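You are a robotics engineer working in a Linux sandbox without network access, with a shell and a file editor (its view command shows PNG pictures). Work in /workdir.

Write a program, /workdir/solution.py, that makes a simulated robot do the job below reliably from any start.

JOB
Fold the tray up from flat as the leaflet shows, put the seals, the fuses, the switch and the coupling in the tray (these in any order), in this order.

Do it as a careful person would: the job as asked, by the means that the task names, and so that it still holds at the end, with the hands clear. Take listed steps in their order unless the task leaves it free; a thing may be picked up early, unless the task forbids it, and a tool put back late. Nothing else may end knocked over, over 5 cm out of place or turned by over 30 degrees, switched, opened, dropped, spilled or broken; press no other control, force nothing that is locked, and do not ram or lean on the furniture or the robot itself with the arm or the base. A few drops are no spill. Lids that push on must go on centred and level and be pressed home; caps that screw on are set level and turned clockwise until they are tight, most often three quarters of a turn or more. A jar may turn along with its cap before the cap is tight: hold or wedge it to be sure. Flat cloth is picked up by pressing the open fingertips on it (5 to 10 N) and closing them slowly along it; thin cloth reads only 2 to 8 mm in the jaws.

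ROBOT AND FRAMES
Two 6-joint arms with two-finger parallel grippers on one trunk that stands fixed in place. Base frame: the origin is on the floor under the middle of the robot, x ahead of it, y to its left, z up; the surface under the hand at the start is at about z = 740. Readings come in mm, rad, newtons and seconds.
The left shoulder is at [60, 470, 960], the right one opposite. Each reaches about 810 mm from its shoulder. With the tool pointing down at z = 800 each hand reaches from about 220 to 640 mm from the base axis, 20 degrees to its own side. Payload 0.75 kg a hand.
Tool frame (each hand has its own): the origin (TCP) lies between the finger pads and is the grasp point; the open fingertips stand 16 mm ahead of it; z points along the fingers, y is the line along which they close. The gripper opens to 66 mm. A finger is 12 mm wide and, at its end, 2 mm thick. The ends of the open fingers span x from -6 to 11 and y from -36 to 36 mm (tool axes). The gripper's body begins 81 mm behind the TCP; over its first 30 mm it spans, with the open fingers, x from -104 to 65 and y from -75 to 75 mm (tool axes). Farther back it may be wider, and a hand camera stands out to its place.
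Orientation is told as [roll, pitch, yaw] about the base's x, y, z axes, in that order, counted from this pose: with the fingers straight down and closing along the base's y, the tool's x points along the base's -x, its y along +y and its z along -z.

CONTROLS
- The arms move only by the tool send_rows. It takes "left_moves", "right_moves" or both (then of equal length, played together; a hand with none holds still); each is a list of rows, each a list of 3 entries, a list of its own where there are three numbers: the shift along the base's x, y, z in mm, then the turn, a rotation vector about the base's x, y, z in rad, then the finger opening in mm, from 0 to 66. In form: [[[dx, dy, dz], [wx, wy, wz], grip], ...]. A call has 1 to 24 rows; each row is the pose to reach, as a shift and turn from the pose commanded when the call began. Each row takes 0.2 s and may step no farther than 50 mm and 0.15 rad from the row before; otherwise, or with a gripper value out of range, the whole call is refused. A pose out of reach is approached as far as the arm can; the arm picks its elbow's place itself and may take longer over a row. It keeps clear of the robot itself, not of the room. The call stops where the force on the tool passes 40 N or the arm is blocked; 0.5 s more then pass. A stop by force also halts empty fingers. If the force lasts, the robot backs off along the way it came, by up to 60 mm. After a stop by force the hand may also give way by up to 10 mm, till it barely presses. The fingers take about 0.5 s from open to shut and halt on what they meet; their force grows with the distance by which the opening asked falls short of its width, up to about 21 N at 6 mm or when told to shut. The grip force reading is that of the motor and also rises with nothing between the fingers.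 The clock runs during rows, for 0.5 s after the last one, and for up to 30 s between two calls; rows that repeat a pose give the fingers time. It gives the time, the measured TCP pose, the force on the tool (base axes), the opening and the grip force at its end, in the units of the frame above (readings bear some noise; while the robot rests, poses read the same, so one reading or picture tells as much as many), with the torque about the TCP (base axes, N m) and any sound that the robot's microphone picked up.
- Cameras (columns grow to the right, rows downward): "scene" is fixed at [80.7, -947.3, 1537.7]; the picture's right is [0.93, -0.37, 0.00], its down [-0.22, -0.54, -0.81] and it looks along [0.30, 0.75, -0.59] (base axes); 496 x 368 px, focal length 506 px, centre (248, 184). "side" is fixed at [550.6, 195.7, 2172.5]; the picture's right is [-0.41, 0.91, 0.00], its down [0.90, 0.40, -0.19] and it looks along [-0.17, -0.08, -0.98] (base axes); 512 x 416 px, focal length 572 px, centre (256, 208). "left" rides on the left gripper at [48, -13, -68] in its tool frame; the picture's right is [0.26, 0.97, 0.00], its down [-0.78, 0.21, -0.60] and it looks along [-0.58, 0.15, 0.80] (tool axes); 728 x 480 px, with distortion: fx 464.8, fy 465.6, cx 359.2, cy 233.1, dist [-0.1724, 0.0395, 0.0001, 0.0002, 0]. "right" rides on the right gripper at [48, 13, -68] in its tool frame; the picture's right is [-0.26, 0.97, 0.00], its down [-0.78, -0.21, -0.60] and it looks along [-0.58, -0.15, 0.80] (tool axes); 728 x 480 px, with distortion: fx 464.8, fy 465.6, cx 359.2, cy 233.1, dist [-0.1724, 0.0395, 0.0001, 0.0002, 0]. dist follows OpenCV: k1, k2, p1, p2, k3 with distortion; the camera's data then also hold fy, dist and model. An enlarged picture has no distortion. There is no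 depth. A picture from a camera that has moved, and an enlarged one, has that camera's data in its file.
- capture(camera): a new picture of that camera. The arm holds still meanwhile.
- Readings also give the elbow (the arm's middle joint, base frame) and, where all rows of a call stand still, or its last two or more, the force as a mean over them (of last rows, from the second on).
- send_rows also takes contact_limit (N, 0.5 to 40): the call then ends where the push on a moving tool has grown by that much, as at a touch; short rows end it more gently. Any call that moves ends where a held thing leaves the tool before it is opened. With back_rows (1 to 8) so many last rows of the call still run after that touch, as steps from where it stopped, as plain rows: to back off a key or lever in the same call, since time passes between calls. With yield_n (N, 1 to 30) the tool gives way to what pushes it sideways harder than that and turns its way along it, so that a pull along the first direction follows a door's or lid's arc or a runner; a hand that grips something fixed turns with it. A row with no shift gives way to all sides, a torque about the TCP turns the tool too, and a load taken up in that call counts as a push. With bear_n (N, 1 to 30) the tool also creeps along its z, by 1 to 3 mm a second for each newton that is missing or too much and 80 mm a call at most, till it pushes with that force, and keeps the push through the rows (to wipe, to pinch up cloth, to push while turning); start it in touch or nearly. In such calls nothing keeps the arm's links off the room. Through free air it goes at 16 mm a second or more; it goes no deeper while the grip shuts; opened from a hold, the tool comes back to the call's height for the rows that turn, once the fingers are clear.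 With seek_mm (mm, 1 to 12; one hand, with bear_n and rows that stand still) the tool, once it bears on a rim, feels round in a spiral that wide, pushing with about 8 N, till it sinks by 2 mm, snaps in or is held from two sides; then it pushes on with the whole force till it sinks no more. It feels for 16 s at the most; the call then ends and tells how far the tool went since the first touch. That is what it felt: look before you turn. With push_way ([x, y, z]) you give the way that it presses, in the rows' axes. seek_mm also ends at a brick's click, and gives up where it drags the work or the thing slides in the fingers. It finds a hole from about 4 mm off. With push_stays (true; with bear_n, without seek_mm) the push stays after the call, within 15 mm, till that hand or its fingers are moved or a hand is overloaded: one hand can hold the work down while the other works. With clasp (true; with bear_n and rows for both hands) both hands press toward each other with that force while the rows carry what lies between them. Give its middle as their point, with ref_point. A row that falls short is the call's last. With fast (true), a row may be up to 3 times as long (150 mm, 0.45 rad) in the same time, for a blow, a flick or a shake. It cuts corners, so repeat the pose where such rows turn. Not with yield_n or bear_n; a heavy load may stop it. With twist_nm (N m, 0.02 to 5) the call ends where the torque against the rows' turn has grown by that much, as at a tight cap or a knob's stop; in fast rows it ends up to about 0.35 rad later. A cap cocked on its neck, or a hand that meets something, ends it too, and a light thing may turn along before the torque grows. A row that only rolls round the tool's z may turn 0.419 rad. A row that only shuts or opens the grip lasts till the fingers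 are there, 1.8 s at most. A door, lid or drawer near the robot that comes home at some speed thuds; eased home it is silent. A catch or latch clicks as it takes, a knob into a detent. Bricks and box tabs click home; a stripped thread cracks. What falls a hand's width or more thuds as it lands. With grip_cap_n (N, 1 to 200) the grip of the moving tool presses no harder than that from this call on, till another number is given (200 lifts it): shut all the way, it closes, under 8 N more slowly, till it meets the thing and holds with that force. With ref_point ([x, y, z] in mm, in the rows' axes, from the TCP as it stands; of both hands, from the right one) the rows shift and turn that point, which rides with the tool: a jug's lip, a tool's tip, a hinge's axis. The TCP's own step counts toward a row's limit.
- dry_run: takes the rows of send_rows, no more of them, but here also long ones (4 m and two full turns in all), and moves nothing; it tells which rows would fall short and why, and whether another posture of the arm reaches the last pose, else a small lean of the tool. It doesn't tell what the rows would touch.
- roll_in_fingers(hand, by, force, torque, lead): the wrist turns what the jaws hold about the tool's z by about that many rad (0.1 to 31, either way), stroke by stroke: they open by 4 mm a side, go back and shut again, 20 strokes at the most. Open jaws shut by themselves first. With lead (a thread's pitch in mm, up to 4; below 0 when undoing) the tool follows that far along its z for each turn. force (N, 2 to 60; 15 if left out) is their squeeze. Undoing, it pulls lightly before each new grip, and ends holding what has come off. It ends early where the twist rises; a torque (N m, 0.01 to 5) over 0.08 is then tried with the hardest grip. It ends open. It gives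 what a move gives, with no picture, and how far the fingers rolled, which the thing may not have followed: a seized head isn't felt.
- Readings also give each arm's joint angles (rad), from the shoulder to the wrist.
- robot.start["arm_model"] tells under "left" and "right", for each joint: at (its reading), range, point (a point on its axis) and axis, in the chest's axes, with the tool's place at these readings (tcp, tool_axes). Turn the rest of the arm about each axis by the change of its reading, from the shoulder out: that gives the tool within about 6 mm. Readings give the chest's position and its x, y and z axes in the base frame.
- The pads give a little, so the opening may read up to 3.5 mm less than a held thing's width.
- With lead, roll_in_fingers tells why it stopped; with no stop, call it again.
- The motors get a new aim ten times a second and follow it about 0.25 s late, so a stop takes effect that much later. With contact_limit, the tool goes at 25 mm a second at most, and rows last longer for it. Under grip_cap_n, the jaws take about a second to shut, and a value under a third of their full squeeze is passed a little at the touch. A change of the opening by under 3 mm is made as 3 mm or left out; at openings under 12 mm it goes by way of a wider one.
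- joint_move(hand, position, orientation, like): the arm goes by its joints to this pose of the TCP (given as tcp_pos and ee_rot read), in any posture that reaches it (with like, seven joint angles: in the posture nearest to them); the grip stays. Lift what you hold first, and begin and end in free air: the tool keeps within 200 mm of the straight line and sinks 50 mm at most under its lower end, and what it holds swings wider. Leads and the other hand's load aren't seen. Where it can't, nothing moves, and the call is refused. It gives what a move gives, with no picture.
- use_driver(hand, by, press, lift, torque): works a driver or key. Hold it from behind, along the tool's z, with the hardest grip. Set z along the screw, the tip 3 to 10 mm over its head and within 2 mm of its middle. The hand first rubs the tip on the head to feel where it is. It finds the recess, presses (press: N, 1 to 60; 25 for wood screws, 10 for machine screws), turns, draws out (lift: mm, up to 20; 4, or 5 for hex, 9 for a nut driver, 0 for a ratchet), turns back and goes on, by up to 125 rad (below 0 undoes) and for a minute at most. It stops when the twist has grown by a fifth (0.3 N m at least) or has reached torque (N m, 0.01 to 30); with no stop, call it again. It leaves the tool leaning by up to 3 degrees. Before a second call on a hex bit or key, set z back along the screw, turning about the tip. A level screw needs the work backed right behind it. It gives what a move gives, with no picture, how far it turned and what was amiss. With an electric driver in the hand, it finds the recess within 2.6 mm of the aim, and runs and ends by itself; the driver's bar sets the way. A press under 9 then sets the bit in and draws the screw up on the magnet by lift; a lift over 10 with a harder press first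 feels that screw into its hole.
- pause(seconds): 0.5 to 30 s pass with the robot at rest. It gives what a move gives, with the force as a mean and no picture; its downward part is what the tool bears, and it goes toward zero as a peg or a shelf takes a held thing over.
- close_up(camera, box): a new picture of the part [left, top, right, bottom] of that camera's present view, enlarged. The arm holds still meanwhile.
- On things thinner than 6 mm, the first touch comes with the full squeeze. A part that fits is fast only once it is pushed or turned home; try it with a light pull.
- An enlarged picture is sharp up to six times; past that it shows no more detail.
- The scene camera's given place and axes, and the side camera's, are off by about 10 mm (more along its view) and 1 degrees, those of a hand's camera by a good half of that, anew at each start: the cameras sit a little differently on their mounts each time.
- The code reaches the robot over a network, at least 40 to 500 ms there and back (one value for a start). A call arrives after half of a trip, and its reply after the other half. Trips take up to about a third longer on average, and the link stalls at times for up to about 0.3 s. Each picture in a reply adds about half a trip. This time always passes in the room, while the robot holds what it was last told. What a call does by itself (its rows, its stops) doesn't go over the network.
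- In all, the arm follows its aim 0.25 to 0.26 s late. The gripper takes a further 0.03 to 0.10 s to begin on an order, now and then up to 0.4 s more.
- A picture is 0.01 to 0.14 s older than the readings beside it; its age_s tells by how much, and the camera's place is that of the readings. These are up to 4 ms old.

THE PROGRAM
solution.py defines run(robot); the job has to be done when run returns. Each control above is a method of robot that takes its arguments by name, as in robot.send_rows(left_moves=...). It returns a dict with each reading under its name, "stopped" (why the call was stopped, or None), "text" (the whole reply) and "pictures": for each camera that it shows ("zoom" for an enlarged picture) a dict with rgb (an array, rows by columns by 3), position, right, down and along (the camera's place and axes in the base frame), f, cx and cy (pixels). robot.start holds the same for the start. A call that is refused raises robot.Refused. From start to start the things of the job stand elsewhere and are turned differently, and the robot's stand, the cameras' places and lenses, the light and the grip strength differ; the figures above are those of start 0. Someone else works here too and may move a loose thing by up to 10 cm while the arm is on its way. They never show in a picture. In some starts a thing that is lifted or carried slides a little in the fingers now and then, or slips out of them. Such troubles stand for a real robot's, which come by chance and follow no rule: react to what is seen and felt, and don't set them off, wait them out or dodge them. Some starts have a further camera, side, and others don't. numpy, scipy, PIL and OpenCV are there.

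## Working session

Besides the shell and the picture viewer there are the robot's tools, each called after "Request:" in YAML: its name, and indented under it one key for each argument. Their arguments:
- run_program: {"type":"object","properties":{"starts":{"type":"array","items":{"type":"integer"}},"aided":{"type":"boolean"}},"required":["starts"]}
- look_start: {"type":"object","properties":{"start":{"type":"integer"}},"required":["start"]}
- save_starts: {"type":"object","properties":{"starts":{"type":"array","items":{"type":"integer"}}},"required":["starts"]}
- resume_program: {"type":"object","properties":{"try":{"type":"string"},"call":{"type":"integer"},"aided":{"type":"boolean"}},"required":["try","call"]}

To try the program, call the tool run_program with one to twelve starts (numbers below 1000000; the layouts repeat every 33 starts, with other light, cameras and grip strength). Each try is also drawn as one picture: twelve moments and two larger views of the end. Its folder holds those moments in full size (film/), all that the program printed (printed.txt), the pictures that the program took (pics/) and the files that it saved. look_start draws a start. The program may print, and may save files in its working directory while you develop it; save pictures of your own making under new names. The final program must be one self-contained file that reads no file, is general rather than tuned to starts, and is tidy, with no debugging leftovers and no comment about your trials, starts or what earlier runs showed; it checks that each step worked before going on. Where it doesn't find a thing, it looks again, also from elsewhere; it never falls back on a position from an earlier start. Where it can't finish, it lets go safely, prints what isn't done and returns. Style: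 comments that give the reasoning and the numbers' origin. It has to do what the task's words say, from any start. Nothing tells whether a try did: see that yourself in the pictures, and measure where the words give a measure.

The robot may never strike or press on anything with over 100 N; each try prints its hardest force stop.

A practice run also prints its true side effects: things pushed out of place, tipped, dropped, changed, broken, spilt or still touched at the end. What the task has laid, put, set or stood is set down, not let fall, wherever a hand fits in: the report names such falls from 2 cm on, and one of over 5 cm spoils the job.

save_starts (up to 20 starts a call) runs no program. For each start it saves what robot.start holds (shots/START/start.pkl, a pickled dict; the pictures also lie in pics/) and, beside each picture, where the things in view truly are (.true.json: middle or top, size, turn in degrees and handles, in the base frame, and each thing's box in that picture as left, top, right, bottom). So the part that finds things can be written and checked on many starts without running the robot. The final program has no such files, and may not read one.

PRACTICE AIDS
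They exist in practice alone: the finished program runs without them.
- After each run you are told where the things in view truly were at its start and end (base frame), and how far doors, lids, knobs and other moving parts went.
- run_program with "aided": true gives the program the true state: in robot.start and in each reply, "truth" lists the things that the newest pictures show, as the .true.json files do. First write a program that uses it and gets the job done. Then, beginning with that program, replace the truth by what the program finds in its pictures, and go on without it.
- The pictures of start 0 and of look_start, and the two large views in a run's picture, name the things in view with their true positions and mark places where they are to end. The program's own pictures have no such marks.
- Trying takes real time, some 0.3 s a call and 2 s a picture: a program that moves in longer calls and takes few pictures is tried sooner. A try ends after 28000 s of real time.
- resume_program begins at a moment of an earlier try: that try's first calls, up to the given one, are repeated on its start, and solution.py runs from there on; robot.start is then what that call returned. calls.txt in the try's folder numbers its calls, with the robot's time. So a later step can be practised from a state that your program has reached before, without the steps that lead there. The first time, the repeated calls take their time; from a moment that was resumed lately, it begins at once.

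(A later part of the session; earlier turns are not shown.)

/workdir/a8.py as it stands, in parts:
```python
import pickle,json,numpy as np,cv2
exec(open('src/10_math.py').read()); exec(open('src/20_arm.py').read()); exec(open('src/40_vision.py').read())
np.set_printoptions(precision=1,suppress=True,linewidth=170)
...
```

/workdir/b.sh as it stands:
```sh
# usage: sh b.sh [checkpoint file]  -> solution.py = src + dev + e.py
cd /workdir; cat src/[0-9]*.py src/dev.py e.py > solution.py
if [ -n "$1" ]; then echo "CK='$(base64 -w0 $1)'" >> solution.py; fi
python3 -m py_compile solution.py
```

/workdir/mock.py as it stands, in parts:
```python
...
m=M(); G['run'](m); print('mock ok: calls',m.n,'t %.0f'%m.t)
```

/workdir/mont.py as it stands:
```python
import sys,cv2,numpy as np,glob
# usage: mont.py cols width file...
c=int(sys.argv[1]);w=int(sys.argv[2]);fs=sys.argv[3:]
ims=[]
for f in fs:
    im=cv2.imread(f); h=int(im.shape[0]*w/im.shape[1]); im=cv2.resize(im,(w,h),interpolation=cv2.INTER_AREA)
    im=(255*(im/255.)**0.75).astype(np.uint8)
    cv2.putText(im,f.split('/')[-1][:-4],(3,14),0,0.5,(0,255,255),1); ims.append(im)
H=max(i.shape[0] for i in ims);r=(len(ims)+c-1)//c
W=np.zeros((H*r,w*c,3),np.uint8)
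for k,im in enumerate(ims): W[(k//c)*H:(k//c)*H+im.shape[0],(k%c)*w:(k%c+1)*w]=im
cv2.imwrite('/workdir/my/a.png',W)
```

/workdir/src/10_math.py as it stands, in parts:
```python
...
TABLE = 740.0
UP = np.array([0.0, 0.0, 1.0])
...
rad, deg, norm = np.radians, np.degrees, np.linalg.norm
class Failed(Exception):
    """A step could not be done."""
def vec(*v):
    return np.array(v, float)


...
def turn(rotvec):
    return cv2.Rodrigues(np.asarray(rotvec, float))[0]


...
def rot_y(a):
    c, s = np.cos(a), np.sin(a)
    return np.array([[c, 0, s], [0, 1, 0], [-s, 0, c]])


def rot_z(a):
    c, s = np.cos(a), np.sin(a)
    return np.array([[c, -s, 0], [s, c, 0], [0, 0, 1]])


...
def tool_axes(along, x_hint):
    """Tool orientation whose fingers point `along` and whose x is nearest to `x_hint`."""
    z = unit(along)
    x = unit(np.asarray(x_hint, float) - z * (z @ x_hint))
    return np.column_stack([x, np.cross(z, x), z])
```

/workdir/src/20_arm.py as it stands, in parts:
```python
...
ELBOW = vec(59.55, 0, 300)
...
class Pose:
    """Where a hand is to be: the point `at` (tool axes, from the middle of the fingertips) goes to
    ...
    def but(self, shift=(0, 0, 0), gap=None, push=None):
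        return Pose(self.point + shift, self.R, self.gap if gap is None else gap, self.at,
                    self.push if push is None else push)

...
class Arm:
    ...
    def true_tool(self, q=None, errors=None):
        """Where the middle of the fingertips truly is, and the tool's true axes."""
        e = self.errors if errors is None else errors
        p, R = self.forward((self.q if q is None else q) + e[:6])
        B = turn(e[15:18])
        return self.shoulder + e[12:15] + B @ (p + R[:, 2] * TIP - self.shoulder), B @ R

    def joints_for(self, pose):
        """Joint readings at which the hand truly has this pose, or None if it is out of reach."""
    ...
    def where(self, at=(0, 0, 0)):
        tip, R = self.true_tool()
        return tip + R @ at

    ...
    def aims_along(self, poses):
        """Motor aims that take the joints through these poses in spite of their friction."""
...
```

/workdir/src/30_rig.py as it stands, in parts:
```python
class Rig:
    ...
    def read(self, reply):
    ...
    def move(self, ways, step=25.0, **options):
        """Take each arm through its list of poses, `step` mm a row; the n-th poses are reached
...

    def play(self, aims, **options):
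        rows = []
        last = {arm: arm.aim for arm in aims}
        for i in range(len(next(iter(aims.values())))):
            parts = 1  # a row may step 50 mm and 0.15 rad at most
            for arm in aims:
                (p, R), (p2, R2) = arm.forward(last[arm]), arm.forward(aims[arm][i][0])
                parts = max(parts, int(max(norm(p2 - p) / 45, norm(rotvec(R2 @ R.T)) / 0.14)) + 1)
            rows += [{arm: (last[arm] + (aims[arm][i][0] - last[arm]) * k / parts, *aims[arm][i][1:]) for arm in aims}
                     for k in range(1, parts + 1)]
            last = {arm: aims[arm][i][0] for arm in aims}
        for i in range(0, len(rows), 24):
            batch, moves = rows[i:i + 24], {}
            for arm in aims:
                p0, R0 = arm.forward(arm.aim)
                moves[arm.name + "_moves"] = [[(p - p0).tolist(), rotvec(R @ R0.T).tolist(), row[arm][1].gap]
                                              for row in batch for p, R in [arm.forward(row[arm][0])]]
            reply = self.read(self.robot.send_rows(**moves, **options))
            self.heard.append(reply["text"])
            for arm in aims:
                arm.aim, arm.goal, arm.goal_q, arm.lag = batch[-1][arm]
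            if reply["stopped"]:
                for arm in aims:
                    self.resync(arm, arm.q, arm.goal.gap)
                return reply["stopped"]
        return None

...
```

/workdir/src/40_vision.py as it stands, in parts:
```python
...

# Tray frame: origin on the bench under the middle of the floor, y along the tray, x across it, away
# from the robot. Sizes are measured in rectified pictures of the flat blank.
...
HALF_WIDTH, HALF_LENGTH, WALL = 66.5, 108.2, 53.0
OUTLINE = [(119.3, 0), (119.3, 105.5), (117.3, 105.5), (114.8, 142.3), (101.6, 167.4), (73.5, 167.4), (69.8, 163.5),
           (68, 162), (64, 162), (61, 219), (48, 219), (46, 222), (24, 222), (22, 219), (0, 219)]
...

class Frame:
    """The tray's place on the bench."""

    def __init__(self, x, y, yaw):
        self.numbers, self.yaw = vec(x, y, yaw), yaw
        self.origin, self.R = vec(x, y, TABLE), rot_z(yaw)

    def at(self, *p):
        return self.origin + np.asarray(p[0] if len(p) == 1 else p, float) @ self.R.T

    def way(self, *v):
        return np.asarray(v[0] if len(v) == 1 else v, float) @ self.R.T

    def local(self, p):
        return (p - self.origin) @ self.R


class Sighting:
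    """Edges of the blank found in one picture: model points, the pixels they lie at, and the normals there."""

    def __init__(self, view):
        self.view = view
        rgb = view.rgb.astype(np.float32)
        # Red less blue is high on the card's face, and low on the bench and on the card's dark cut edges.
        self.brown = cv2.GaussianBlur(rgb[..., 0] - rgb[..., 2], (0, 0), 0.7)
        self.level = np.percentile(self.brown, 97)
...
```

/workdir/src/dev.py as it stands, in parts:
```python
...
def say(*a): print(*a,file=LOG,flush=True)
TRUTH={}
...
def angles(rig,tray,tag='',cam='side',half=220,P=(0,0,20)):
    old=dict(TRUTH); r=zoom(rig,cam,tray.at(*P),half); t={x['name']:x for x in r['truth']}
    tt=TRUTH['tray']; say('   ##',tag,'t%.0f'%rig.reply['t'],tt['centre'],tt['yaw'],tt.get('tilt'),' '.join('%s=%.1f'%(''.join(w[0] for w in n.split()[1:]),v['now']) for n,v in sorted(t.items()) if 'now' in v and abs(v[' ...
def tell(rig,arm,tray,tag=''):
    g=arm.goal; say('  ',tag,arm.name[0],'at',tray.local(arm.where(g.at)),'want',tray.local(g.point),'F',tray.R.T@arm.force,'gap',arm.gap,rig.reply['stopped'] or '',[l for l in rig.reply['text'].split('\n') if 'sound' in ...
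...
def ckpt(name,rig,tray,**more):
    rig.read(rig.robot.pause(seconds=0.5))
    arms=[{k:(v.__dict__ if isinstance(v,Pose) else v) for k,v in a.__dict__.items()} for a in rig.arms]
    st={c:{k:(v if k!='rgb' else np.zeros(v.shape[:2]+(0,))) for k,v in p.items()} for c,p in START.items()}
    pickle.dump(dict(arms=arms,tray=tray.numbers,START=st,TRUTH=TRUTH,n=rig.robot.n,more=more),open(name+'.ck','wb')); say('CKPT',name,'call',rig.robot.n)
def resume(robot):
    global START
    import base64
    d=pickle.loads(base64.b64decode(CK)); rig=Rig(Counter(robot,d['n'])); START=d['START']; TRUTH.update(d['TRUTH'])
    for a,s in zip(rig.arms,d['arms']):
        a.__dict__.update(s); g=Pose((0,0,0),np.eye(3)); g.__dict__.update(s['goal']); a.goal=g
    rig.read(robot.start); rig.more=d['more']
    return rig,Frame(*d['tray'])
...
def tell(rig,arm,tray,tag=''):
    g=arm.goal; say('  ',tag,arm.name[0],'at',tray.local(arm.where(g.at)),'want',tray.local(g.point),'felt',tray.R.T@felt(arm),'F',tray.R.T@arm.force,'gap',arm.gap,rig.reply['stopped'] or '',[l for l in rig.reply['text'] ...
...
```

```bash
cd /workdir; cat > lay.py <<'E'
import json,glob,numpy as np,pickle
def truth(s):
    T={}
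    for f in glob.glob(f'/workdir/shots/{s}/pics/*.true.json'):
        for t in json.load(open(f))['things']: T[t['name']]=t
    return T
if __name__=='__main__':
  names=set()
  for s in range(33):
    T=truth(s); names|=set(T)
    st=pickle.load(open(f'shots/{s}/start.pkl','rb'))
    f=lambda n:('%4d %4d %4d'%(*T[n]['centre'][:2],(T[n]['yaw']+(90 if n=='tray' else 0)+90)%180-90) if n in T else ' '*14)
    print('%2d'%s,'S' if 'side' in st['pictures'] else '-',' | '.join(f(n) for n in('tray','seals','switch','fuses','coupling')))
  print([n for n in names if not n.startswith('tray')])
E
python3 lay.py; grep -ri leaflet runs/021_start1/*.txt | head -3; ls runs/021_start1
```

```text
 0 S  360   79   17 |  299  489   59 |  433  313   56 |  402 -239    0 |  534 -180   57
 1 S  364   57  -14 |  418  363   13 |  518  319  -18 |  250 -288   38 |  505  -98   72
 2 S  399   35  -40 |  372  425  -13 |  497  349   36 |  481 -227   60 |  664 -106  -17
 3 S  451  -90  -16 |  513  277   57 |  628  232   50 |  546 -434   80 |  542 -265    1
 4 S  385   -5   34 |  366  302  -14 |  551   65   89 |  564 -266  -87 |  360 -326   -6
 5 S  411  -79    0 |  314  186   46 |  495  145  -74 |  548 -260   23 |  394 -505  -46
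 6 S  406 -120  -25 |  350  174  -68 |  550  310  -70 |  572 -252  -65 |  429 -392  -20
 7 S  509   64   -7 |  320  360  -40 |  491  448  -87 |  399 -297   44 |  621 -264  -29
 8 S  437   -8  -20 |  487  282  -19 |  380  268   39 |  518 -246    8 |  412 -318   88
 9 S  426  129  -19 |  420  408   78 |  272  302  -90 |  470 -237  -18 |  307 -188    7
10 S  418 -101   -3 |  436  340  -34 |  341  322   82 |  600 -397    8 |  535 -285    2
11 S  339    9  -31 |  466  466  -53 |  453  372  -34 |  481 -242   68 |  349 -350   -1
12 S  332   80  -17 |  339  475  -53 |  237  308   11 |  474 -283   15 |  330 -196   63
13 S  477   62    6 |  382  340    1 |  642  274  -83 |  617 -148   25 |  470 -267  -61
14 S  451  -55    9 |  632  309  -65 |  621  100   63 |  623 -269  -17 |  452 -416  -56
15 S  455   96   -9 |  382  374  -65 |  633  291    7 |  449 -244   27 |  368 -325   37
16 S  460  -21    5 |  441  347  -50 |  628  357   -1 |  619 -258   23 |  367 -262  -30
17 S  455  -51   -9 |  294  100   45 |  393  269   37 |  256 -283    6 |  545 -306  -80
18 S  378  -71    4 |  313  350  -82 |  432  202   26 |  353 -377   73 |  537 -371   19
19 S  339  -47   18 |  510  229   68 |  316  307   77 |  541 -133   -9 |  323 -337  -29
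20 S  378  -35  -35 |  376  270  -26 |  509  271   18 |  510 -322   15 |  301 -320   30
21 S  401  -96  -31 |  445  341  -16 |  411  252  -47 |  375 -440  -84 |  557 -106   30
22 S  473   38    4 |  316  250  -49 |  500  326   60 |  443 -245   50 |  532 -247   64
23 S  406  -23   28 |  401  344  -40 |  596  109  -19 |  312 -364   64 |  623 -299   77
24 S  411  -25  -18 |  365  331  -52 |  616  248  -19 |  623 -128  -28 |  429 -273   67
25 S  398   55  -16 |  264  330  -76 |  429  322  -62 |  340 -246  -32 |  473 -168  -84
26 S  431   26   -5 |  423  348   12 |  309  247  -72 |  231 -321   67 |  499 -200  -30
27 S  374  -93   18 |  400  212  -63 |  543   74  -80 |  523 -390   45 |  328 -324  -51
28 S  336    2   -3 |  235  368   68 |  467  201  -29 |  249 -272  -33 |  213 -202   66
29 S  284   45  -14 |  366  378   69 |  218  285  -22 |  292 -281  -49 |  498  -45   53
30 S  350   -1   24 |  395  237  -47 |  591  276  -20 |  490 -268  -26 |  288 -280    6
31 S  467 -146   28 |  455  216  -38 |  341  193   84 |  512 -468  -54 |  305 -204  -43
32 S  363   12  -18 |  394  312   68 |  269  280  -62 |  224 -287  -39 |  503  -32   -7
['fuses', 'seals', 'coupling', 'switch']
calls.txt
film
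film.png
log.txt
pics
pinched.ck
printed.txt
solution.py
```

```bash
cd /workdir; python3 mont.py 3 500 shots/{1,5,9,12,20,28}/pics/*_scene.png; ls shots/1/pics
```

```text
000_left.json
000_left.png
000_left.true.json
000_right.json
000_right.png
000_right.true.json
000_scene.json
000_scene.png
000_scene.true.json
000_side.json
000_side.png
000_side.true.json
```

View /workdir/my/a.png

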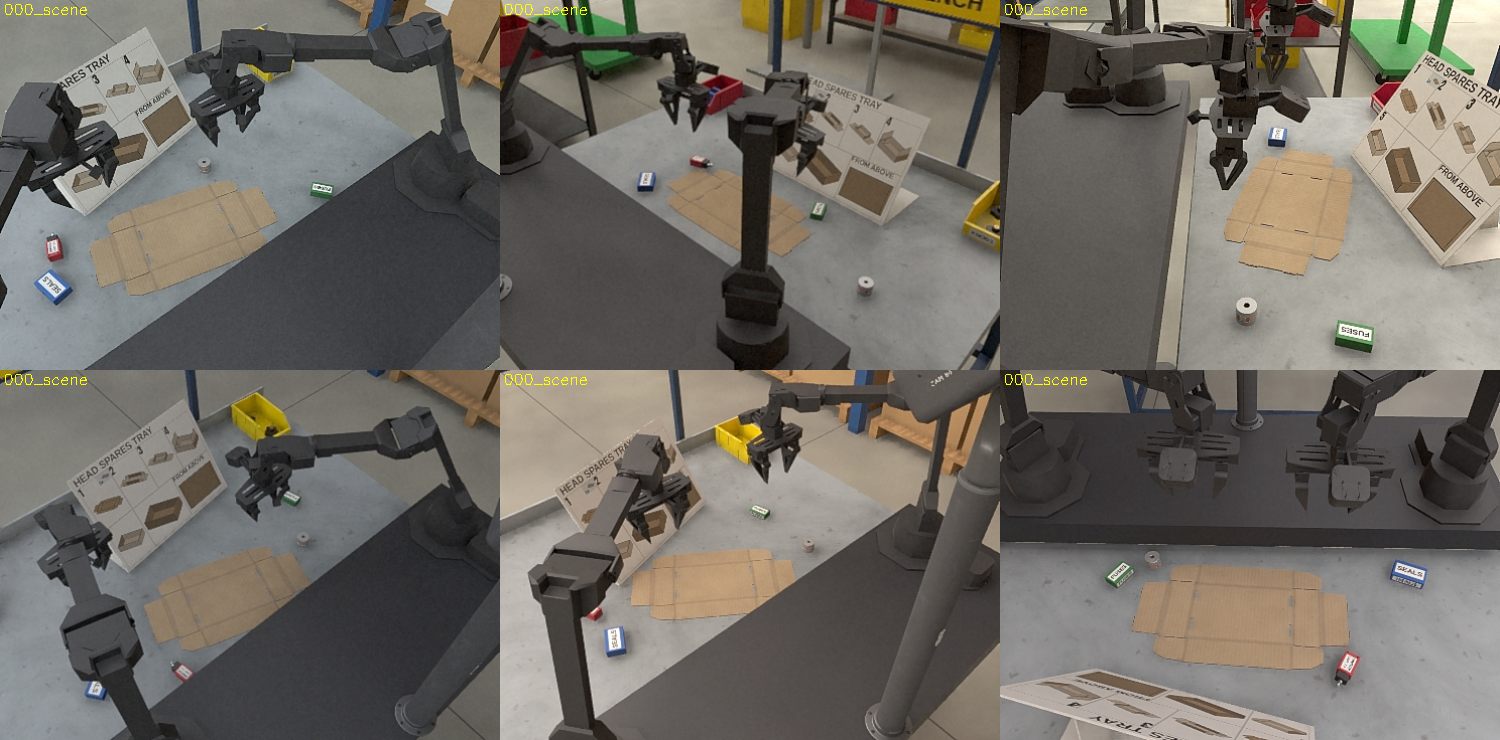

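```bash
cd /workdir; awk '/^def pinch/,0' runs/021_start1/solution.py | grep -v "^CK=" | cut -c1-260; tail -32 runs/021_start1/log.txt | cut -c1-200; echo; cat runs/022_start1/log.txt | cut -c1-120 | head -50
```

```text
def pinch(rig,arm,tray,side,y,N,press,top=30):
    def P(a,f=0,g=66,w=62):
        Rt=tray.R@rot_y(-rad(a)*side)@leaning(-np.pi/2*arm.side,0)
        return Pose(tray.at(57.5*side,y,3),Rt,g,(3,-w/2*np.sign((tray.R.T@Rt)[0,1])*side,0),(0,0,-f))
    def look(t=''):
        s=np.sign(arm.goal.at[1])
        angles(rig,tray,'%s in %s out %s gap %s %s'%(t,tray.local(arm.where((3,s*arm.gap/2,0))),tray.local(arm.where((3,-s*arm.gap/2,0))),arm.gap,rig.reply[arm.name+'_finger_force']),'side',150,(side*60,0,20))
    rig.move({arm:[P(-3.5,w=66).but((0,0,70)),P(-3.5,w=66).but((0,0,8))]}); rig.move({arm:[P(-3.5,w=66),P(-3.5,press,w=66)]},3)
    rig.move({arm:[P(-3.5,press,0)]*8},grip_cap_n=N); look('N%d'%N)
    G=[]
    for a in range(0,top+1,5):
        rig.move({arm:P(a,press,0)},5); G.append('%d:%.1f/%.1f'%(a,arm.gap,rig.reply[arm.name+'_finger_force']))
        if arm.gap<45: break
    say(*G); look('end'); ok=arm.gap>45; g=arm.gap
    rig.move({arm:[P(a,0,g,g),P(a,0,g,g).but((0,0,3))]},8); rig.move({arm:[P(a/2,0,66,66).but((0,0,3)),P(-3.5,0,66,66).but((0,0,4))]},8); rig.move({arm:arm.goal.but((0,0,70))}); look('let go')
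    return ok
def run(robot):
    rig,tray=resume(robot); L,R=rig.arms
    t0=true_tray(); tray0=tray
    now=lambda: Frame(*tray0.numbers+true_tray().numbers-t0.numbers)
    for side,y,N,press in((-1,60,10,17),(1,80,10,17)):
        for k in range(3):
            if pinch(rig,L,now(),side,y,N,press): break
    tray=relocate(rig,now()); ckpt('pinched',rig,tray)
    h=Pose(tray.at(10,-60,3),leaning(tray.yaw+1.45,.5),0,(8,0,0))
    rig.move({R:h.but((0,0,60))}); rig.move({R:h.but((0,0,6))},10); rig.move({R:[h,h.but(push=(0,0,-18))]},3)
    side=-1; lam=.2; Rt=tray.R@rot_y(lam*side)@leaning(-np.pi/2,.25); gap=50; sg=np.sign((tray.R.T@Rt)[0,1])*side
    def P(a,f=0,off=0):
        u=vec(side*np.cos(rad(a)),0,np.sin(rad(a))); n=vec(side*np.sin(rad(a)),0,-np.cos(rad(a))); H=vec(66.5*side,60,1.5)
        if a<90-deg(lam): return Pose(tray.at(H+(53+off)*u+1.5*n),Rt,gap,(8,sg*gap/2,-11),tray.way(-f*u))
        return Pose(tray.at(H+42*u+(1.5+off)*n),Rt,gap,(8,sg*gap/2,0))
    def look(t=''):
        tell(rig,L,tray,t); angles(rig,tray,'','side',130,(-30,0,30))
    rig.move({L:[P(14,0,8).but((0,0,70)),P(14,0,8)]}); rig.move({L:[P(14),P(14,3)]},3); look('push')
    rig.move({L:[P(a,3) for a in range(20,46,5)]},4); look(45)
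    rig.move({L:[P(a,0) for a in range(50,91,5)]},5); look(90)
    b=90
    for a in (120,150,160,170):
        rig.move({L:[P(x) for x in np.arange(b+5,a+1,5)]},6); look(a); b=max(80,5*int((a-10)*.6/5)-10)
        if a>120:
            rig.move({L:[P(x) for x in np.arange(a-5,b-1,-5)]},8); rig.move({L:P(b,0,12)}); look('let go')
        else: b=a
    rig.read(rig.robot.pause(seconds=30)); look('30s')
   ## N10 in [64.  81.8  3.6] out [119.5  82.    0.9] gap 55.5 7.7 t96 [364.0, 56.0, 742.0] -103.0 0 fw=13.0
0:55.4/8.4 5:55.2/8.1 10:54.9/8.7 15:35.2/0.0
   ## end in [66.5 81.   4.1] out [100.6  81.   12.9] gap 35.2 0.0 t104 [366.0, 55.0, 742.0] -104.0 0 fw=13.0
   ## let go in [56.8 80.2 74.9] out [122.5  80.2  71. ] gap 65.8 0.0 t110 [363.0, 55.0, 741.0] -103.0 0 fw=13.0
   ## N10 in [62.6 79.5  3.6] out [118.   79.4   1. ] gap 55.5 8.7 t116 [363.0, 54.0, 742.0] -103.0 0 fw=13.0
0:55.4/7.8 5:55.2/7.7 10:55.0/8.1 15:36.1/0.2
   ## end in [65.  79.3  4.1] out [100.   79.4  13. ] gap 36.1 0.2 t124 [365.0, 54.0, 742.0] -103.0 0 fw=13.0
   ## let go in [58.6 79.8 77.2] out [124.5  80.2  73.1] gap 66.0 0.0 t131 [361.0, 54.0, 741.0] -102.0 0 fw=13.0
relocated [371.1  56.5 -11.8] 1.0436784085710027
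CKPT pinched call 86
   push l at [-117.6   59.3   13. ] want [-118.3   60.    12.9] felt [ 5.9 -1.  -4.3] F [-7.2  1.2  1.9] gap 49.6  
   ##  t151 [361.0, 54.0, 741.0] -102.0 0 fw=13.2
   45 l at [-110.2   61.3   32.8] want [-105.    60.    37.9] felt [ 0.2  6.9 25.5] F [ -6.6  -1.2 -12.6] gap 49.8  
   ##  t155 [361.0, 54.0, 741.0] -102.0 0 fw=34.1
   90 l at [-73.2  58.   42.3] want [-68.   60.   43.5] felt [ 5.1 -0.1  0.2] F [-14.7   4.9   3.9] gap 49.6  
   ##  t158 [362.0, 54.0, 741.0] -103.0 0 fw=79.8
   120 l at [-50.8  57.7  39.7] want [-46.8  60.   38.6] felt [ 6.4 -2.  -1.3] F [-15.8   7.1   5.4] gap 49.5  
   ##  t160 [362.0, 54.0, 741.0] -103.0 0 fw=111.6
   150 l at [-33.9  57.6  28.8] want [-30.9  60.   23.8] felt [ 10.5  -5.1 -15.2] F [-14.1   7.2  14.3] gap 49.9  
   ##  t163 [362.0, 54.0, 741.0] -103.0 0 fw=141.3 lfe=-12.8 rfe=-12.8
   let go l at [-87.9  61.1  42.2] want [-87.1  60.   40.5] felt [ 4.5 -5.2 -9.5] F [ 9.9 -7.3 -5.7] gap 48.8  
   ##  t168 [362.0, 54.0, 741.0] -103.0 0 fw=73.7 lfe=-2.0 rfe=-2.0
   160 l at [-30.9  58.4  25.3] want [-27.5  60.   17.3] felt [ 10.8  -5.7 -15.5] F [-19.   12.5  22. ] gap 50.2  
   ##  t172 [362.0, 54.0, 741.0] -103.0 0 fw=147.7 lfe=-28.5 rfe=-28.5
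   let go l at [-87.8  60.4  39.8] want [-87.1  60.   40.5] felt [ 0.1 -0.8  2.1] F [10.1 -7.7 -5.8] gap 48.8  
   ##  t178 [362.0, 54.0, 741.0] -103.0 0 fw=81.0 lfe=-14.8 rfe=-14.8
   170 l at [-26.1  58.1  18.2] want [-25.4  60.   10.3] felt [ 9.1 -5.8 -8.7] F [-15.2   9.9  19.3] gap 49.5  
   ##  t183 [362.0, 54.0, 741.0] -103.0 0 fw=159.5 lfe=-72.3 rfe=-72.3
   let go l at [-81.8  60.6  42. ] want [-83.6  60.   42.2] felt [  1.5  -3.3 -10.1] F [11.3 -7.9 -5.8] gap 48.8  
   ##  t188 [362.0, 54.0, 741.0] -103.0 0 fw=88.2 lfe=-35.2 rfe=-35.2
   30s l at [-82.6  60.5  45.5] want [-83.6  60.   42.2] felt [-0.7 -0.9 -2.1] F [ 3.2 -3.  -3.9] gap 48.8  
   ##  t220 [362.0, 54.0, 741.0] -103.0 0 fw=88.2 lfe=-35.2 rfe=-35.2

N4 wall 0.2 tip-wall 0.95 in 62.1,80.9,3.8 out 120.2,80.9 gap 58.2 grip 3.1 [10.2 -6.5  9.3] [0.09, 0.43, -0.04]
0 wall 3.7 tip-wall 0.94 in 62.0,81.2,3.8 out 120.0,81.1 gap 58.0 grip 3.0 [ 17.  -12.5   9.8] [0.2, 0.67, -0.03]
3 wall 6.6 tip-wall 1.09 in 61.0,81.4,3.8 out 118.9,81.5 gap 58.0 grip 2.4 [ 17.  -11.7   9. ] [0.19, 0.69, 0.01]
5 wall 1.9 tip-wall 5.88 in 64.0,80.5,3.9 out 108.7,80.4 gap 44.9 grip 1.5 [ 3.8 -1.3 15.2] [0.16, 0.49, 0.01]
   ##  t159 [361.0, 53.0, 741.0] -102.0 0 bw=1.9 fw=13.0
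N9 wall 1.9 tip-wall -0.71 in 63.5,81.4,3.7 out 120.1,81.4 gap 56.7 grip 7.8 [ 16.3 -11.7   8.9] [0.35, 0.49, -0.06]
0 wall 5.7 tip-wall -0.71 in 63.4,81.5,3.9 out 119.9,81.5 gap 56.5 grip 7.6 [ 17.6 -12.8   7.9] [0.13, 0.64, -0.03]
3 wall 8.2 tip-wall -0.23 in 62.8,81.9,3.9 out 118.6,82.2 gap 55.9 grip 8.1 [15.3 -9.6  9.9] [0.26, 0.8, 0.07]
5 wall 9.9 tip-wall -0.31 in 62.6,81.8,3.9 out 118.2,82.0 gap 55.8 grip 7.4 [ 15.4 -10.2   9.7] [0.27, 0.79, 0.05]
6 wall 10.9 tip-wall -0.37 in 62.7,81.8,3.8 out 118.2,82.0 gap 55.8 grip 7.3 [14.2 -9.8 11.3] [0.28, 0.8, 0.1]
7 wall 11.8 tip-wall -0.16 in 62.6,81.7,4.0 out 118.0,81.9 gap 55.8 grip 6.5 [ 14.3 -10.   10.3] [0.24, 0.83, 0.09]
8 wall 13.1 tip-wall -0.04 in 62.7,81.7,4.1 out 117.7,81.8 gap 55.6 grip 7.2 [12.4 -9.1 10.9] [0.25, 0.78, 0.11]
9 wall 13.8 tip-wall -0.01 in 62.8,81.8,3.9 out 117.8,82.0 gap 55.6 grip 6.9 [ 13.7 -10.5  11.2] [0.33, 0.85, -0.02]
10 wall 14.8 tip-wall 0.22 in 62.8,81.8,3.9 out 117.5,82.0 gap 55.6 grip 7.9 [ 14.7 -10.   11.6] [0.27, 0.79, 0.02]
11 wall 16.1 tip-wall 0.38 in 62.6,81.7,4.1 out 117.0,81.9 gap 55.5 grip 7.9 [ 15.6 -11.5   8.8] [0.28, 0.77, 0.01]
12 wall 16.6 tip-wall 0.31 in 62.2,81.8,4.0 out 116.5,82.0 gap 55.5 grip 7.6 [ 15.6 -11.8   8.5] [0.28, 0.67, 0.02]
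13 wall 17.8 tip-wall 0.26 in 62.0,81.8,3.9 out 116.0,82.1 gap 55.4 grip 7.9 [15.2 -9.9  8.4] [0.24, 0.73, 0.14]
15 wall 19.7 tip-wall 0.50 in 61.9,81.8,4.1 out 115.4,82.1 gap 55.4 grip 7.5 [ 13.4 -10.1   9.1] [0.29, 0.75, -0.01]
18 wall 22.8 tip-wall 0.59 in 62.1,81.9,4.2 out 114.4,82.2 gap 55.0 grip 7.3 [13.9 -9.   8. ] [0.38, 0.69, 0.09]
   ##  t192 [357.0, 53.0, 741.0] -101.0 0 bw=5.9
```

```bash
cd /workdir; cat > src/25_room.py <<'E'
# ---------------------------------------------------------------- clearance

# A hand as balls (x, y, z, radius; tool axes from the fingertips): the rail, the bracket that stands
# out to x = -104, the hand camera, the body up to the wrist.
HAND_BALLS = np.array([(0, y, -113, 20) for y in (-57, -28, 28, 57)]
                      + [(-85, 0, -122, 28), (-45, 0, -122, 28), (48, 0, -100, 24),
                         (0, 0, -140, 42), (0, 0, -180, 35), (0, 0, -216, 35)], float)
PLATFORM = vec(182, 835)  # the robot's own deck reaches to this x and z


def arm_balls(arm, q, gap):
    """Middles and radii of balls that fill a hand and its forearm; the first six are the fingers."""
    tip, R = arm.true_tool(q)
    fingers = [(3, s * (gap / 2 + 0.2 * d), -d, 5 + 0.2 * d) for s in (1, -1) for d in (25, 50, 75)]
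    balls = np.vstack([fingers, HAND_BALLS])
    middles = tip + balls[:, :3] @ R.T
    elbow = arm.shoulder + rot_z(-arm.side * q[0]) @ rot_y(q[1]) @ ELBOW
    forearm = middles[-1] + np.outer((0.2, 0.4, 0.6, 0.8), elbow - middles[-1])
    return np.vstack([middles, forearm]), np.r_[balls[:, 3], [32] * 4]


def ball_gap(a, b):
    return (norm(a[0][:, None] - b[0], axis=2) - a[1][:, None] - b[1]).min()
E
cat > src/35_tray.py <<'E'
# ---------------------------------------------------------------- the tray

# Tray frame: origin on the bench under the middle of the floor, y along the tray, x across it, away
# from the robot. Sizes are measured in rectified pictures of the flat blank.
CARD = 3.0
HALF_WIDTH, HALF_LENGTH, WALL_EDGE = 66.5, 108.2, 119.3
EAR_CREASE, TOP_CREASE, INNER_CREASE, INNER_EDGE = 105.0, 161.4, 168.2, 219.0
SIGNS = (1, -1)

# Each panel: the panel that it hangs on, a point of the crease, and the way out from it when flat.
CREASES = {}
for s in SIGNS:
    CREASES["wall", s] = None, vec(s * HALF_WIDTH, 0, CARD / 2), vec(s, 0, 0)
    CREASES["outer", s] = None, vec(0, s * HALF_LENGTH, CARD / 2), vec(0, s, 0)
    CREASES["top", s] = ("outer", s), vec(0, s * TOP_CREASE, CARD / 2), vec(0, s, 0)
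    CREASES["inner", s] = ("top", s), vec(0, s * INNER_CREASE, CARD / 2), vec(0, s, 0)
    for end in SIGNS:
        CREASES["ear", s, end] = ("wall", s), vec(0, end * EAR_CREASE, CARD / 2), vec(0, end, 0)


class Frame:
    """The tray's place on the bench, and the angle by which each panel is folded."""

    def __init__(self, x, y, yaw, folds=None):
        self.numbers, self.yaw = vec(x, y, yaw), yaw
        self.origin, self.R = vec(x, y, TABLE), rot_z(yaw)
        self.folds = dict(folds or dict.fromkeys(CREASES, 0.0))

    def at(self, *p):
        return self.origin + np.asarray(p[0] if len(p) == 1 else p, float) @ self.R.T

    def way(self, *v):
        return np.asarray(v[0] if len(v) == 1 else v, float) @ self.R.T

    def local(self, p):
        return (p - self.origin) @ self.R

    def folded(self, degrees):
        return Frame(*self.numbers, {**self.folds, **{panel: rad(a) for panel, a in degrees.items()}})

    def panel(self, name):
        """Turn and shift that take a panel from the flat blank to its place in the base frame."""
        if name is None:
            return self.R, self.origin
        parent, crease, out = CREASES[name]
        R, shift = self.panel(parent)
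        fold = turn(np.cross(out, UP) * self.folds[name])
        return R @ fold, shift + R @ (crease - fold @ crease)

    def on(self, name, *p):
        """Where a point of the flat blank is now."""
        R, shift = self.panel(name)
        return shift + np.asarray(p[0] if len(p) == 1 else p, float) @ R.T

    def hand(self, along, x_hint):
        return tool_axes(self.way(along), self.way(x_hint))
E
python3 - <<'E'
import re
s=open('src/40_vision.py').read()
a=s.index('# Tray frame: origin'); b=s.index('OUTLINE =')
s=s[:a]+s[b:]
a=s.index('class Frame:'); b=s.index('class Sighting')
s=s[:a]+s[b:]
open('src/40_vision.py','w').write(s)
s=open('src/30_rig.py').read()
s=s.replace('''    def play(self, aims''','''    def glide(self, goals):
        """Take hands through free air to their poses, evenly in the joints."""
        ways = {}
        for arm, pose in goals.items():
            q = arm.joints_for(pose)
            if q is None:
                raise Failed(f"the {arm.name} hand can't reach {pose.tip.round()}")
            ways[arm] = arm.goal_q, q
        n = max(2, int(np.ceil(max(abs((b - a) / GLIDE_STEP).max() for a, b in ways.values()))))
        return self.play({arm: arm.aims_along([Pose(*arm.true_tool(a + (b - a) * k / n), goals[arm].gap) for k in range(1, n)]
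                                              + [goals[arm]]) for arm, (a, b) in ways.items()})

    def play(self, aims''')
s='GLIDE_STEP = vec(0.07, 0.06, 0.07, 0.12, 0.1, 0.13)  # rad a row\n\n\n'+s
open('src/30_rig.py','w').write(s)
E
cat > e.py <<'E'
def true_folds(tray):
    f={}
    for s,a in((1,'back'),(-1,'front')):
        f['wall',s]=TRUTH.get(f'tray {a} wall',{}).get('now',0)
        for e,b in((1,'left'),(-1,'right')):
            f['ear',s,e]=TRUTH.get(f'tray {b} {a} ear',{}).get('now',0)
            for k,n in(('outer','outer wall'),('top','wall top'),('inner','inner wall')): f[k,e]=TRUTH.get(f'tray {b} {n}',{}).get('now',0)
    return tray.folded(f)
def clr(rig,arm,poses,tag=''):
    o=[a for a in rig.arms if a is not arm][0]; ob=arm_balls(o,o.goal_q,o.goal.gap); m=[]
    for p in poses:
        q=arm.joints_for(p)
        if q is None: say('UNREACHABLE',tag,p.tip); continue
        b=arm_balls(arm,q,p.gap); c,r=b
        m.append([ball_gap(b,ob),(c[6:,2]-r[6:]).min()-TABLE,(np.hypot(np.maximum(c[:,0]-182,0),np.maximum(c[:,2]-835,0))-r).min(),norm(c[15]-arm.shoulder)*-1,q[4]*100])
    say('   clr',tag,'other/table/deck/reach/q4',np.min(m,0))
def pinch(rig,arm,tray,spot,out,xw,rolls,N=10,press=17,shut=48,lift=70):
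    out=vec(*out); R0=tray.hand((0,0,-1),xw); sg=np.sign(R0[:,1]@tray.way(out)); ax=tray.way(np.cross(out,UP))
    def P(a,f=0,g=66,w=62): return Pose(tray.at(spot),turn(ax*rad(a))@R0,g,(3,-w/2*sg,0),(0,0,-f))
    def look(t=''):
        i,o=tray.local(arm.where((3,-sg*arm.gap/2,0))),tray.local(arm.where((3,sg*arm.gap/2,0)))
        angles(rig,tray,'%s in %s out %s gap %.1f'%(t,i,o,arm.gap),'side',130,spot)
    clr(rig,arm,[P(-3.5),P(max(rolls))],'pinch')
    rig.glide({arm:P(-3.5,w=66).but((0,0,lift))}); rig.move({arm:P(-3.5,w=66).but((0,0,8))}); rig.move({arm:[P(-3.5,w=66),P(-3.5,press,w=66)]},3)
    for k,a in enumerate(rolls):
        rig.move({arm:[P(-3.5,press,shut)]*6},grip_cap_n=N); g0=arm.gap
        rig.move({arm:[P(x,press,shut) for x in np.linspace(-3.5,a,4)[1:]]},7); g=arm.gap; look('roll %d from gap %.1f'%(a,g0))
        if k<len(rolls)-1:
            rig.move({arm:[P(a,press/2,66,66)]*2+[P(-3.5,press/2,66,66),P(-3.5,press,66,66)]},7); look('back')
    rig.move({arm:[P(a,0,shut,g),P(a,0,shut,g).but((0,0,3))]},8); rig.move({arm:[P(a*.8,0,66,66).but((0,0,3)),P(-3.5,0,66,66).but((0,0,4))]},10); rig.move({arm:arm.goal.but((0,0,lift))}); look('let go')
def hold(rig,arm,tray,x,y,lean=.5,flip=1):
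    h=Pose(tray.at(x,y,3),tray.hand((0,-arm.side*np.sin(lean),-np.cos(lean)),(0,arm.side*flip,0)),0,(8 if flip>0 else -2,0,0))
    rig.glide({arm:h.but((0,0,80))}); rig.move({arm:h.but((0,0,6))},15); rig.move({arm:[h,h.but(push=(0,0,-18))]},3); tell(rig,arm,tray,'hold')
def unhold(rig,arm):
    h=arm.goal.but(push=(0,0,0)); rig.move({arm:[h,h.but((0,0,5))]},3); rig.move({arm:h.but((0,0,90))})
def push_wall(rig,arm,tray,side,y,start,top,xw):
    lam=.2; Rt=turn(tray.way(0,side*lam,0))@tray.hand((0,-arm.side*.25,-1),xw); gap=50; sg=np.sign(Rt[:,1]@tray.way(side,0,0)); xc=8 if xw[1]*arm.side>0 else -2
    def P(a,f=0,off=0):
        t=tray.folded({('wall',side):a})
        if a<90-deg(lam): return Pose(t.on(('wall',side),side*(119.5+off),y,0),Rt,gap,(xc,sg*gap/2,-11),-f*t.panel(('wall',side))[0][:,0]*side)
        return Pose(t.on(('wall',side),side*108.5,y,-off),Rt,gap,(xc,sg*gap/2,0))
    clr(rig,arm,[P(a) for a in(start,90,top)],'push')
    rig.glide({arm:P(start+1,0,8).but((0,0,80))}); rig.move({arm:P(start+1,0,8)}); rig.move({arm:[P(start+1),P(start+1,3)]},3)
    rig.move({arm:[P(a,3) for a in np.arange(start+6,46,5)]+[P(a) for a in np.arange(50,top+1,5)]},5); tell(rig,arm,tray,'top'); angles(rig,tray,'top','side',150)
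    rig.move({arm:[P(a) for a in np.arange(top-10,79,-10)]+[P(80,0,8)]},10); rig.move({arm:arm.goal.but((0,0,60))}); angles(rig,tray,'let go')
def push_ear(rig,arm,tray,side,end,tops,xw):
    Rt=tray.hand((0,-arm.side*.15,-1),xw); ear=('ear',side,end)
    def P(e): return Pose(tray.folded({ear:e}).on(ear,side*114.5,end*138,-8),Rt,0,(3.5,0,-12))
    clr(rig,arm,[P(a) for a in(-90,0,90,170)],'ear')
    rig.glide({arm:P(-80).but((0,0,60))}); rig.move({arm:P(-80)}); b=-80
    for top in tops:
        rig.move({arm:[P(e) for e in np.arange(b+10,top+1,10)]},7); tell(rig,arm,tray,top); angles(rig,tray,'ear %d'%top,'side',150,(0,end*60,30)); b=int(.5*top/10)*10-20
        rig.move({arm:[P(e) for e in np.arange(top-10,b-1,-10)]},10); angles(rig,tray,'let go','side',150,(0,end*60,30))
    rig.move({arm:arm.goal.but((0,0,60))})
def run(robot):
    rig,tray=resume(robot); L,R=rig.arms
    hold(rig,R,tray,-5,-60)
    pinch(rig,L,tray,(57.5,75,3),(1,0,0),(0,1,0),(6,40))
    push_wall(rig,L,tray,1,70,max(13,TRUTH['tray back wall']['now']),170,(0,1,0))
    tray=true_folds(tray).folded({('wall',1):88})
    ckpt('wall',rig,tray)
    push_ear(rig,L,tray,1,1,(130,160,180),(-1,0,0))
E
sh b.sh runs/021_start1/pinched.ck; python3 mock.py 1; cat /tmp/mk/log.txt | grep -v '##'
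```

```text
mock ok: calls 44 t 78
   hold r at [-13.5 -78.2 -27.4] want [ -5. -60.   3.] felt [ 0.4  1.9 -6.7] F [0. 0. 0.] gap 0.0  
   clr pinch other/table/deck/reach/q4 [ -10.2   52.9  139.5 -559.7   46.3]
   clr push other/table/deck/reach/q4 [   1.3   68.   160.  -571.1  105.5]
   top l at [25.1 67.8 11.6] want [25.4 70.  10.3] felt [-0.  -0.5 -4.4] F [0. 0. 0.] gap 50.0  
CKPT wall call 114
   clr ear other/table/deck/reach/q4 [  45.   111.3  186.5 -539.6   92.9]
   130 l at [39.9 88.2 55.3] want [36.8 91.1 50.6] felt [ 0.2 -0.6 -6.8] F [0. 0. 0.] gap 0.0  
   160 l at [50.9 74.3 55.2] want [48.  77.2 50.2] felt [ 0.2 -0.5 -6.7] F [0. 0. 0.] gap 0.0  
   180 l at [63.3 72.1 55. ] want [58.7 72.  49.8] felt [ 0.2 -0.5 -6.6] F [0. 0. 0.] gap 0.0  
```

```bash
cd /workdir; sed -i 's/(1,0,0),(0,1,0),(6,40))/(1,0,0),(0,-1,0),(6,40))/; s/170,(0,1,0))/170,(0,-1,0))/' e.py; sh b.sh runs/021_start1/pinched.ck; python3 mock.py 1; cat /tmp/mk/log.txt | grep clr
```

```text
   clr pinch other/table/deck/reach/q4 [  37.4   52.9  140.6 -556.9   45.4]Traceback (most recent call last):
  File "/workdir/mock.py", line 39, in <module>
    m=M(); G['run'](m); print('mock ok: calls',m.n,'t %.0f'%m.t)
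           ~~~~~~~~^^^
  File "/workdir/solution.py", line 648, in run
    pinch(rig,L,tray,(57.5,75,3),(1,0,0),(0,-1,0),(6,40))
    ~~~~~^^^^^^^^^^^^^^^^^^^^^^^^^^^^^^^^^^^^^^^^^^^^^^^^
  File "/workdir/solution.py", line 617, in pinch
    rig.move({arm:[P(x,press,shut) for x in np.linspace(-3.5,a,4)[1:]]},7); g=arm.gap; look('roll %d from gap %.1f'%(a,g0))
    ~~~~~~~~^^^^^^^^^^^^^^^^^^^^^^^^^^^^^^^^^^^^^^^^^^^^^^^^^^^^^^^^^^^^^^
  File "/workdir/solution.py", line 257, in move
    return self.play({arm: arm.aims_along(poses) for arm, poses in fine.items()}, **options)
                           ~~~~~~~~~~~~~~^^^^^^^
  File "/workdir/solution.py", line 173, in aims_along
    raise Failed(f"the {self.name} hand can't reach {pose.tip.round()}")
<run_path>.Failed: the left hand can't reach [468. 116. 761.]
```

Request:
resume_program:
  try: "021_start1"
  call: 86
  aided: true

```text
start 1: the program crashed; ended at 165 s after 13 calls; force stops 0; side effects: spares is still touched; spares back is still touched; picture: runs/023_start1/film.png
truly, at the start (base frame, mm): tray middle [364.0, 57.0, 741.0], turned -104.0 degrees; seals middle [418.0, 363.0, 751.0], turned 13.0 degrees; tray inside top [368.0, 56.0, 743.0], turned -104.0 degrees; fuses middle [250.0, -288.0, 750.0], turned 38.0 degrees; switch middle [518.0, 319.0, 752.0], turned -18.0 degrees; coupling middle [505.0, -98.0, 755.0], turned 72.0 degrees; tray right outer wall middle [330.0, -74.0, 741.0], turned to 0.0 degrees (shut 90.0, open 0.0); tray right wall top middle [323.0, -103.0, 741.0], turned to 0.0 degrees (shut 90.0, open 0.0); tray right inner wall middle [316.0, -132.0, 741.0], turned to 0.0 degrees (shut 90.0, open 0.0); tray right back ear middle [420.0, -96.0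, 741.0], turned to 0.0 degrees (shut 90.0, open 0.0); tray right front ear middle [242.0, -51.0, 741.0], turned to 0.0 degrees (shut 90.0, open 0.0); tray back wall middle [454.0, 34.0, 741.0], turned to 0.0 degrees (shut 90.0, open 0.0); tray left front ear middle [308.0, 210.0, 741.0], turned to 0.0 degrees (shut 90.0, open 0.0); tray front wall middle [273.0, 80.0, 741.0], turned to 0.0 degrees (shut 90.0, open 0.0); tray left wall top middle [404.0, 216.0, 741.0], turned to 0.0 degrees (shut 90.0, open 0.0); tray left outer wall middle [397.0, 187.0, 741.0], turned to 0.0 degrees (shut 90.0, open 0.0)
truly, at the end (base frame, mm): tray middle [361.0, 54.0, 741.0], turned -102.0 degrees; seals middle [418.0, 363.0, 751.0], turned 13.0 degrees; tray inside top [365.0, 53.0, 743.0], turned -102.0 degrees; fuses middle [250.0, -288.0, 750.0], turned 38.0 degrees; switch middle [518.0, 319.0, 752.0], turned -18.0 degrees; coupling middle [505.0, -98.0, 755.0], turned 72.0 degrees; tray left back ear middle [478.0, 167.0, 742.0], turned to 0.0 degrees (shut 90.0, open 0.0); tray right outer wall middle [333.0, -78.0, 742.0], turned to 0.0 degrees (shut 90.0, open 0.0); tray back wall middle [452.0, 35.0, 742.0], turned to 1.1 degrees (shut 90.0, open 0.0); tray right wall top middle [327.0, -107.0, 742.0], turned to -0.0 degrees (shut 90.0, open 0.0); tray front wall middle [270.0, 73.0, 747.0], turned to 13.0 degrees (shut 90.0, open 0.0); tray left outer wall middle [389.0, 186.0, 742.0], turned to 0.1 degrees (shut 90.0, open 0.0); tray right front ear middle [244.0, -59.0, 747.0], turned to 0.0 degrees (shut 90.0, open 0.0); tray right back ear middle [423.0, -96.0, 742.0], turned to 0.0 degrees (shut 90.0, open 0.0); tray left wall top middle [395.0, 215.0, 742.0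], turned to -0.0 degrees (shut 90.0, open 0.0); tray right inner wall middle [320.0, -136.0, 742.0], turned to -0.0 degrees (shut 90.0, open 0.0)
truly, parts that move: tray right outer wall turns from 90 (shut) to 0 (open) degrees: 0 at the start, 0 to 0 on the way, 0 at the end; tray right wall top turns from 90 (shut) to 0 (open) degrees: 0 at the start, 0 to 0 on the way, -0 at the end; tray right inner wall turns from 90 (shut) to 0 (open) degrees: 0 at the start, 0 to 0 on the way, -0 at the end; tray right back ear turns from 90 (shut) to 0 (open) degrees: 0 at the start, 0 to 0 on the way, 0 at the end; tray right front ear turns from 90 (shut) to 0 (open) degrees: 0 at the start, 0 to 0 on the way, 0 at the end; tray back wall turns from 90 (shut) to 0 (open) degrees: 0 at the start, 0 to 10.4 on the way, 1.1 at the end; tray left front ear turns from 90 (shut) to 0 (open) degrees: 0 at the start, 0 to 0 on the way, -0 at the end; tray front wall turns from 90 (shut) to 0 (open) degrees: 0 at the start, 0 to 13 on the way, 13 at the end
Traceback (most recent call last):
  File "solution.py", line 648, in run
    pinch(rig,L,tray,(57.5,75,3),(1,0,0),(0,-1,0),(6,40))
    ~~~~~^^^^^^^^^^^^^^^^^^^^^^^^^^^^^^^^^^^^^^^^^^^^^^^^
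  File "solution.py", line 617, in pinch
    rig.move({arm:[P(x,press,shut) for x in np.linspace(-3.5,a,4)[1:]]},7); g=arm.gap; look('roll %d from gap %.1f'%(a,g0))
    ~~~~~~~~^^^^^^^^^^^^^^^^^^^^^^^^^^^^^^^^^^^^^^^^^^^^^^^^^^^^^^^^^^^^^^
  File "solution.py", line 257, in move
    return self.play({arm: arm.aims_along(poses) for arm, poses in fine.items()}, **options)
                           ~~~~~~~~~~~~~~^^^^^^^
  File "solution.py", line 173, in aims_along
    raise Failed(f"the {self.name} hand can't reach {pose.tip.round()}")
<run_path>.Failed: the left hand can't reach [468. 116. 761.]
```

```bash
cd /workdir; sed -i 's/(57.5,75,3),(1,0,0),(0,-1,0),(6,40))/(57.5,88,3),(1,0,0),(0,1,0),(7,40))/; s/push_wall(rig,L,tray,1,70/push_wall(rig,L,tray,1,80/; s/170,(0,-1,0))/170,(0,1,0))/; s/hold(rig,R,tray,-5,-60)/hold(rig,R,tray,-5,-80,.55)/' e.py; sh b.sh runs/021_start1/pinched.ck; python3 mock.py 1; cat /tmp/mk/log.txt | grep clr
```

```text
mock ok: calls 44 t 77
   clr pinch other/table/deck/reach/q4 [  19.9   52.9  141.8 -553.6   44.3]
   clr push other/table/deck/reach/q4 [  34.5   68.   162.  -567.1  104.9]
   clr ear other/table/deck/reach/q4 [  67.1  111.3  186.5 -539.6   92.9]
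```

Request:
resume_program:
  try: "021_start1"
  call: 86
  aided: true

```text
start 1: the program ran to its end; ended at 223 s after 43 calls; force stops 1, the hardest at 40 N; side effects: spares is still touched; picture: runs/024_start1/film.png
truly, at the start (base frame, mm): tray middle [364.0, 57.0, 741.0], turned -104.0 degrees; seals middle [418.0, 363.0, 751.0], turned 13.0 degrees; tray inside top [368.0, 56.0, 743.0], turned -104.0 degrees; fuses middle [250.0, -288.0, 750.0], turned 38.0 degrees; switch middle [518.0, 319.0, 752.0], turned -18.0 degrees; coupling middle [505.0, -98.0, 755.0], turned 72.0 degrees; tray right outer wall middle [330.0, -74.0, 741.0], turned to 0.0 degrees (shut 90.0, open 0.0); tray right wall top middle [323.0, -103.0, 741.0], turned to 0.0 degrees (shut 90.0, open 0.0); tray right inner wall middle [316.0, -132.0, 741.0], turned to 0.0 degrees (shut 90.0, open 0.0); tray right back ear middle [420.0, -96.0, 741.0], turned to 0.0 degrees (shut 90.0, open 0.0); tray right front ear middle [242.0, -51.0, 741.0], turned to 0.0 degrees (shut 90.0, open 0.0); tray back wall middle [454.0, 34.0, 741.0], turned to 0.0 degrees (shut 90.0, open 0.0); tray left front ear middle [308.0, 210.0, 741.0], turned to 0.0 degrees (shut 90.0, open 0.0); tray front wall middle [273.0, 80.0, 741.0], turned to 0.0 degrees (shut 90.0, open 0.0); tray left wall top middle [404.0, 216.0, 741.0], turned to 0.0 degrees (shut 90.0, open 0.0); tray left outer wall middle [397.0, 187.0, 741.0], turned to 0.0 degrees (shut 90.0, open 0.0)
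truly, at the end (base frame, mm): tray middle [356.0, 55.0, 741.0], turned -100.0 degrees; seals middle [418.0, 363.0, 751.0], turned 13.0 degrees; tray inside top [359.0, 54.0, 743.0], turned -100.0 degrees; fuses middle [250.0, -288.0, 750.0], turned 38.0 degrees; switch middle [518.0, 319.0, 752.0], turned -18.0 degrees; coupling middle [505.0, -98.0, 755.0], turned 72.0 degrees; tray right outer wall middle [332.0, -78.0, 742.0], turned to 0.0 degrees (shut 90.0, open 0.0); tray right wall top middle [327.0, -107.0, 742.0], turned to -0.0 degrees (shut 90.0, open 0.0); tray right front ear middle [242.0, -62.0, 747.0], turned to -0.0 degrees (shut 90.0, open 0.0); tray right back ear middle [422.0, -94.0, 742.0], turned to 0.1 degrees (shut 90.0, open 0.0); tray right inner wall middle [322.0, -136.0, 742.0], turned to -0.0 degrees (shut 90.0, open 0.0); tray front wall middle [264.0, 71.0, 747.0], turned to 13.0 degrees (shut 90.0, open 0.0); tray back wall middle [447.0, 39.0, 742.0], turned to 1.4 degrees (shut 90.0, open 0.0); tray left back ear middle [469.0, 171.0, 742.0], turned to 0.4 degrees (shut 90.0, open 0.0); tray left outer wall middle [379.0, 188.0, 742.0], turned to 0.0 degrees (shut 90.0, open 0.0); tray left wall top middle [384.0, 217.0, 742.0], turned to -0.0 degrees (shut 90.0, open 0.0)
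truly, parts that move: tray right outer wall turns from 90 (shut) to 0 (open) degrees: 0 at the start, 0 to 0 on the way, 0 at the end; tray right wall top turns from 90 (shut) to 0 (open) degrees: 0 at the start, 0 to 0 on the way, -0 at the end; tray right inner wall turns from 90 (shut) to 0 (open) degrees: 0 at the start, 0 to 0 on the way, -0 at the end; tray right back ear turns from 90 (shut) to 0 (open) degrees: 0 at the start, 0 to 0.1 on the way, 0.1 at the end; tray right front ear turns from 90 (shut) to 0 (open) degrees: 0 at the start, 0 to 0 on the way, -0 at the end; tray back wall turns from 90 (shut) to 0 (open) degrees: 0 at the start, 0 to 1.4 on the way, 1.4 at the end; tray left front ear turns from 90 (shut) to 0 (open) degrees: 0 at the start, 0 to 0 on the way, -0 at the end; tray front wall turns from 90 (shut) to 0 (open) degrees: 0 at the start, 0 to 13 on the way, 13 at the end
```

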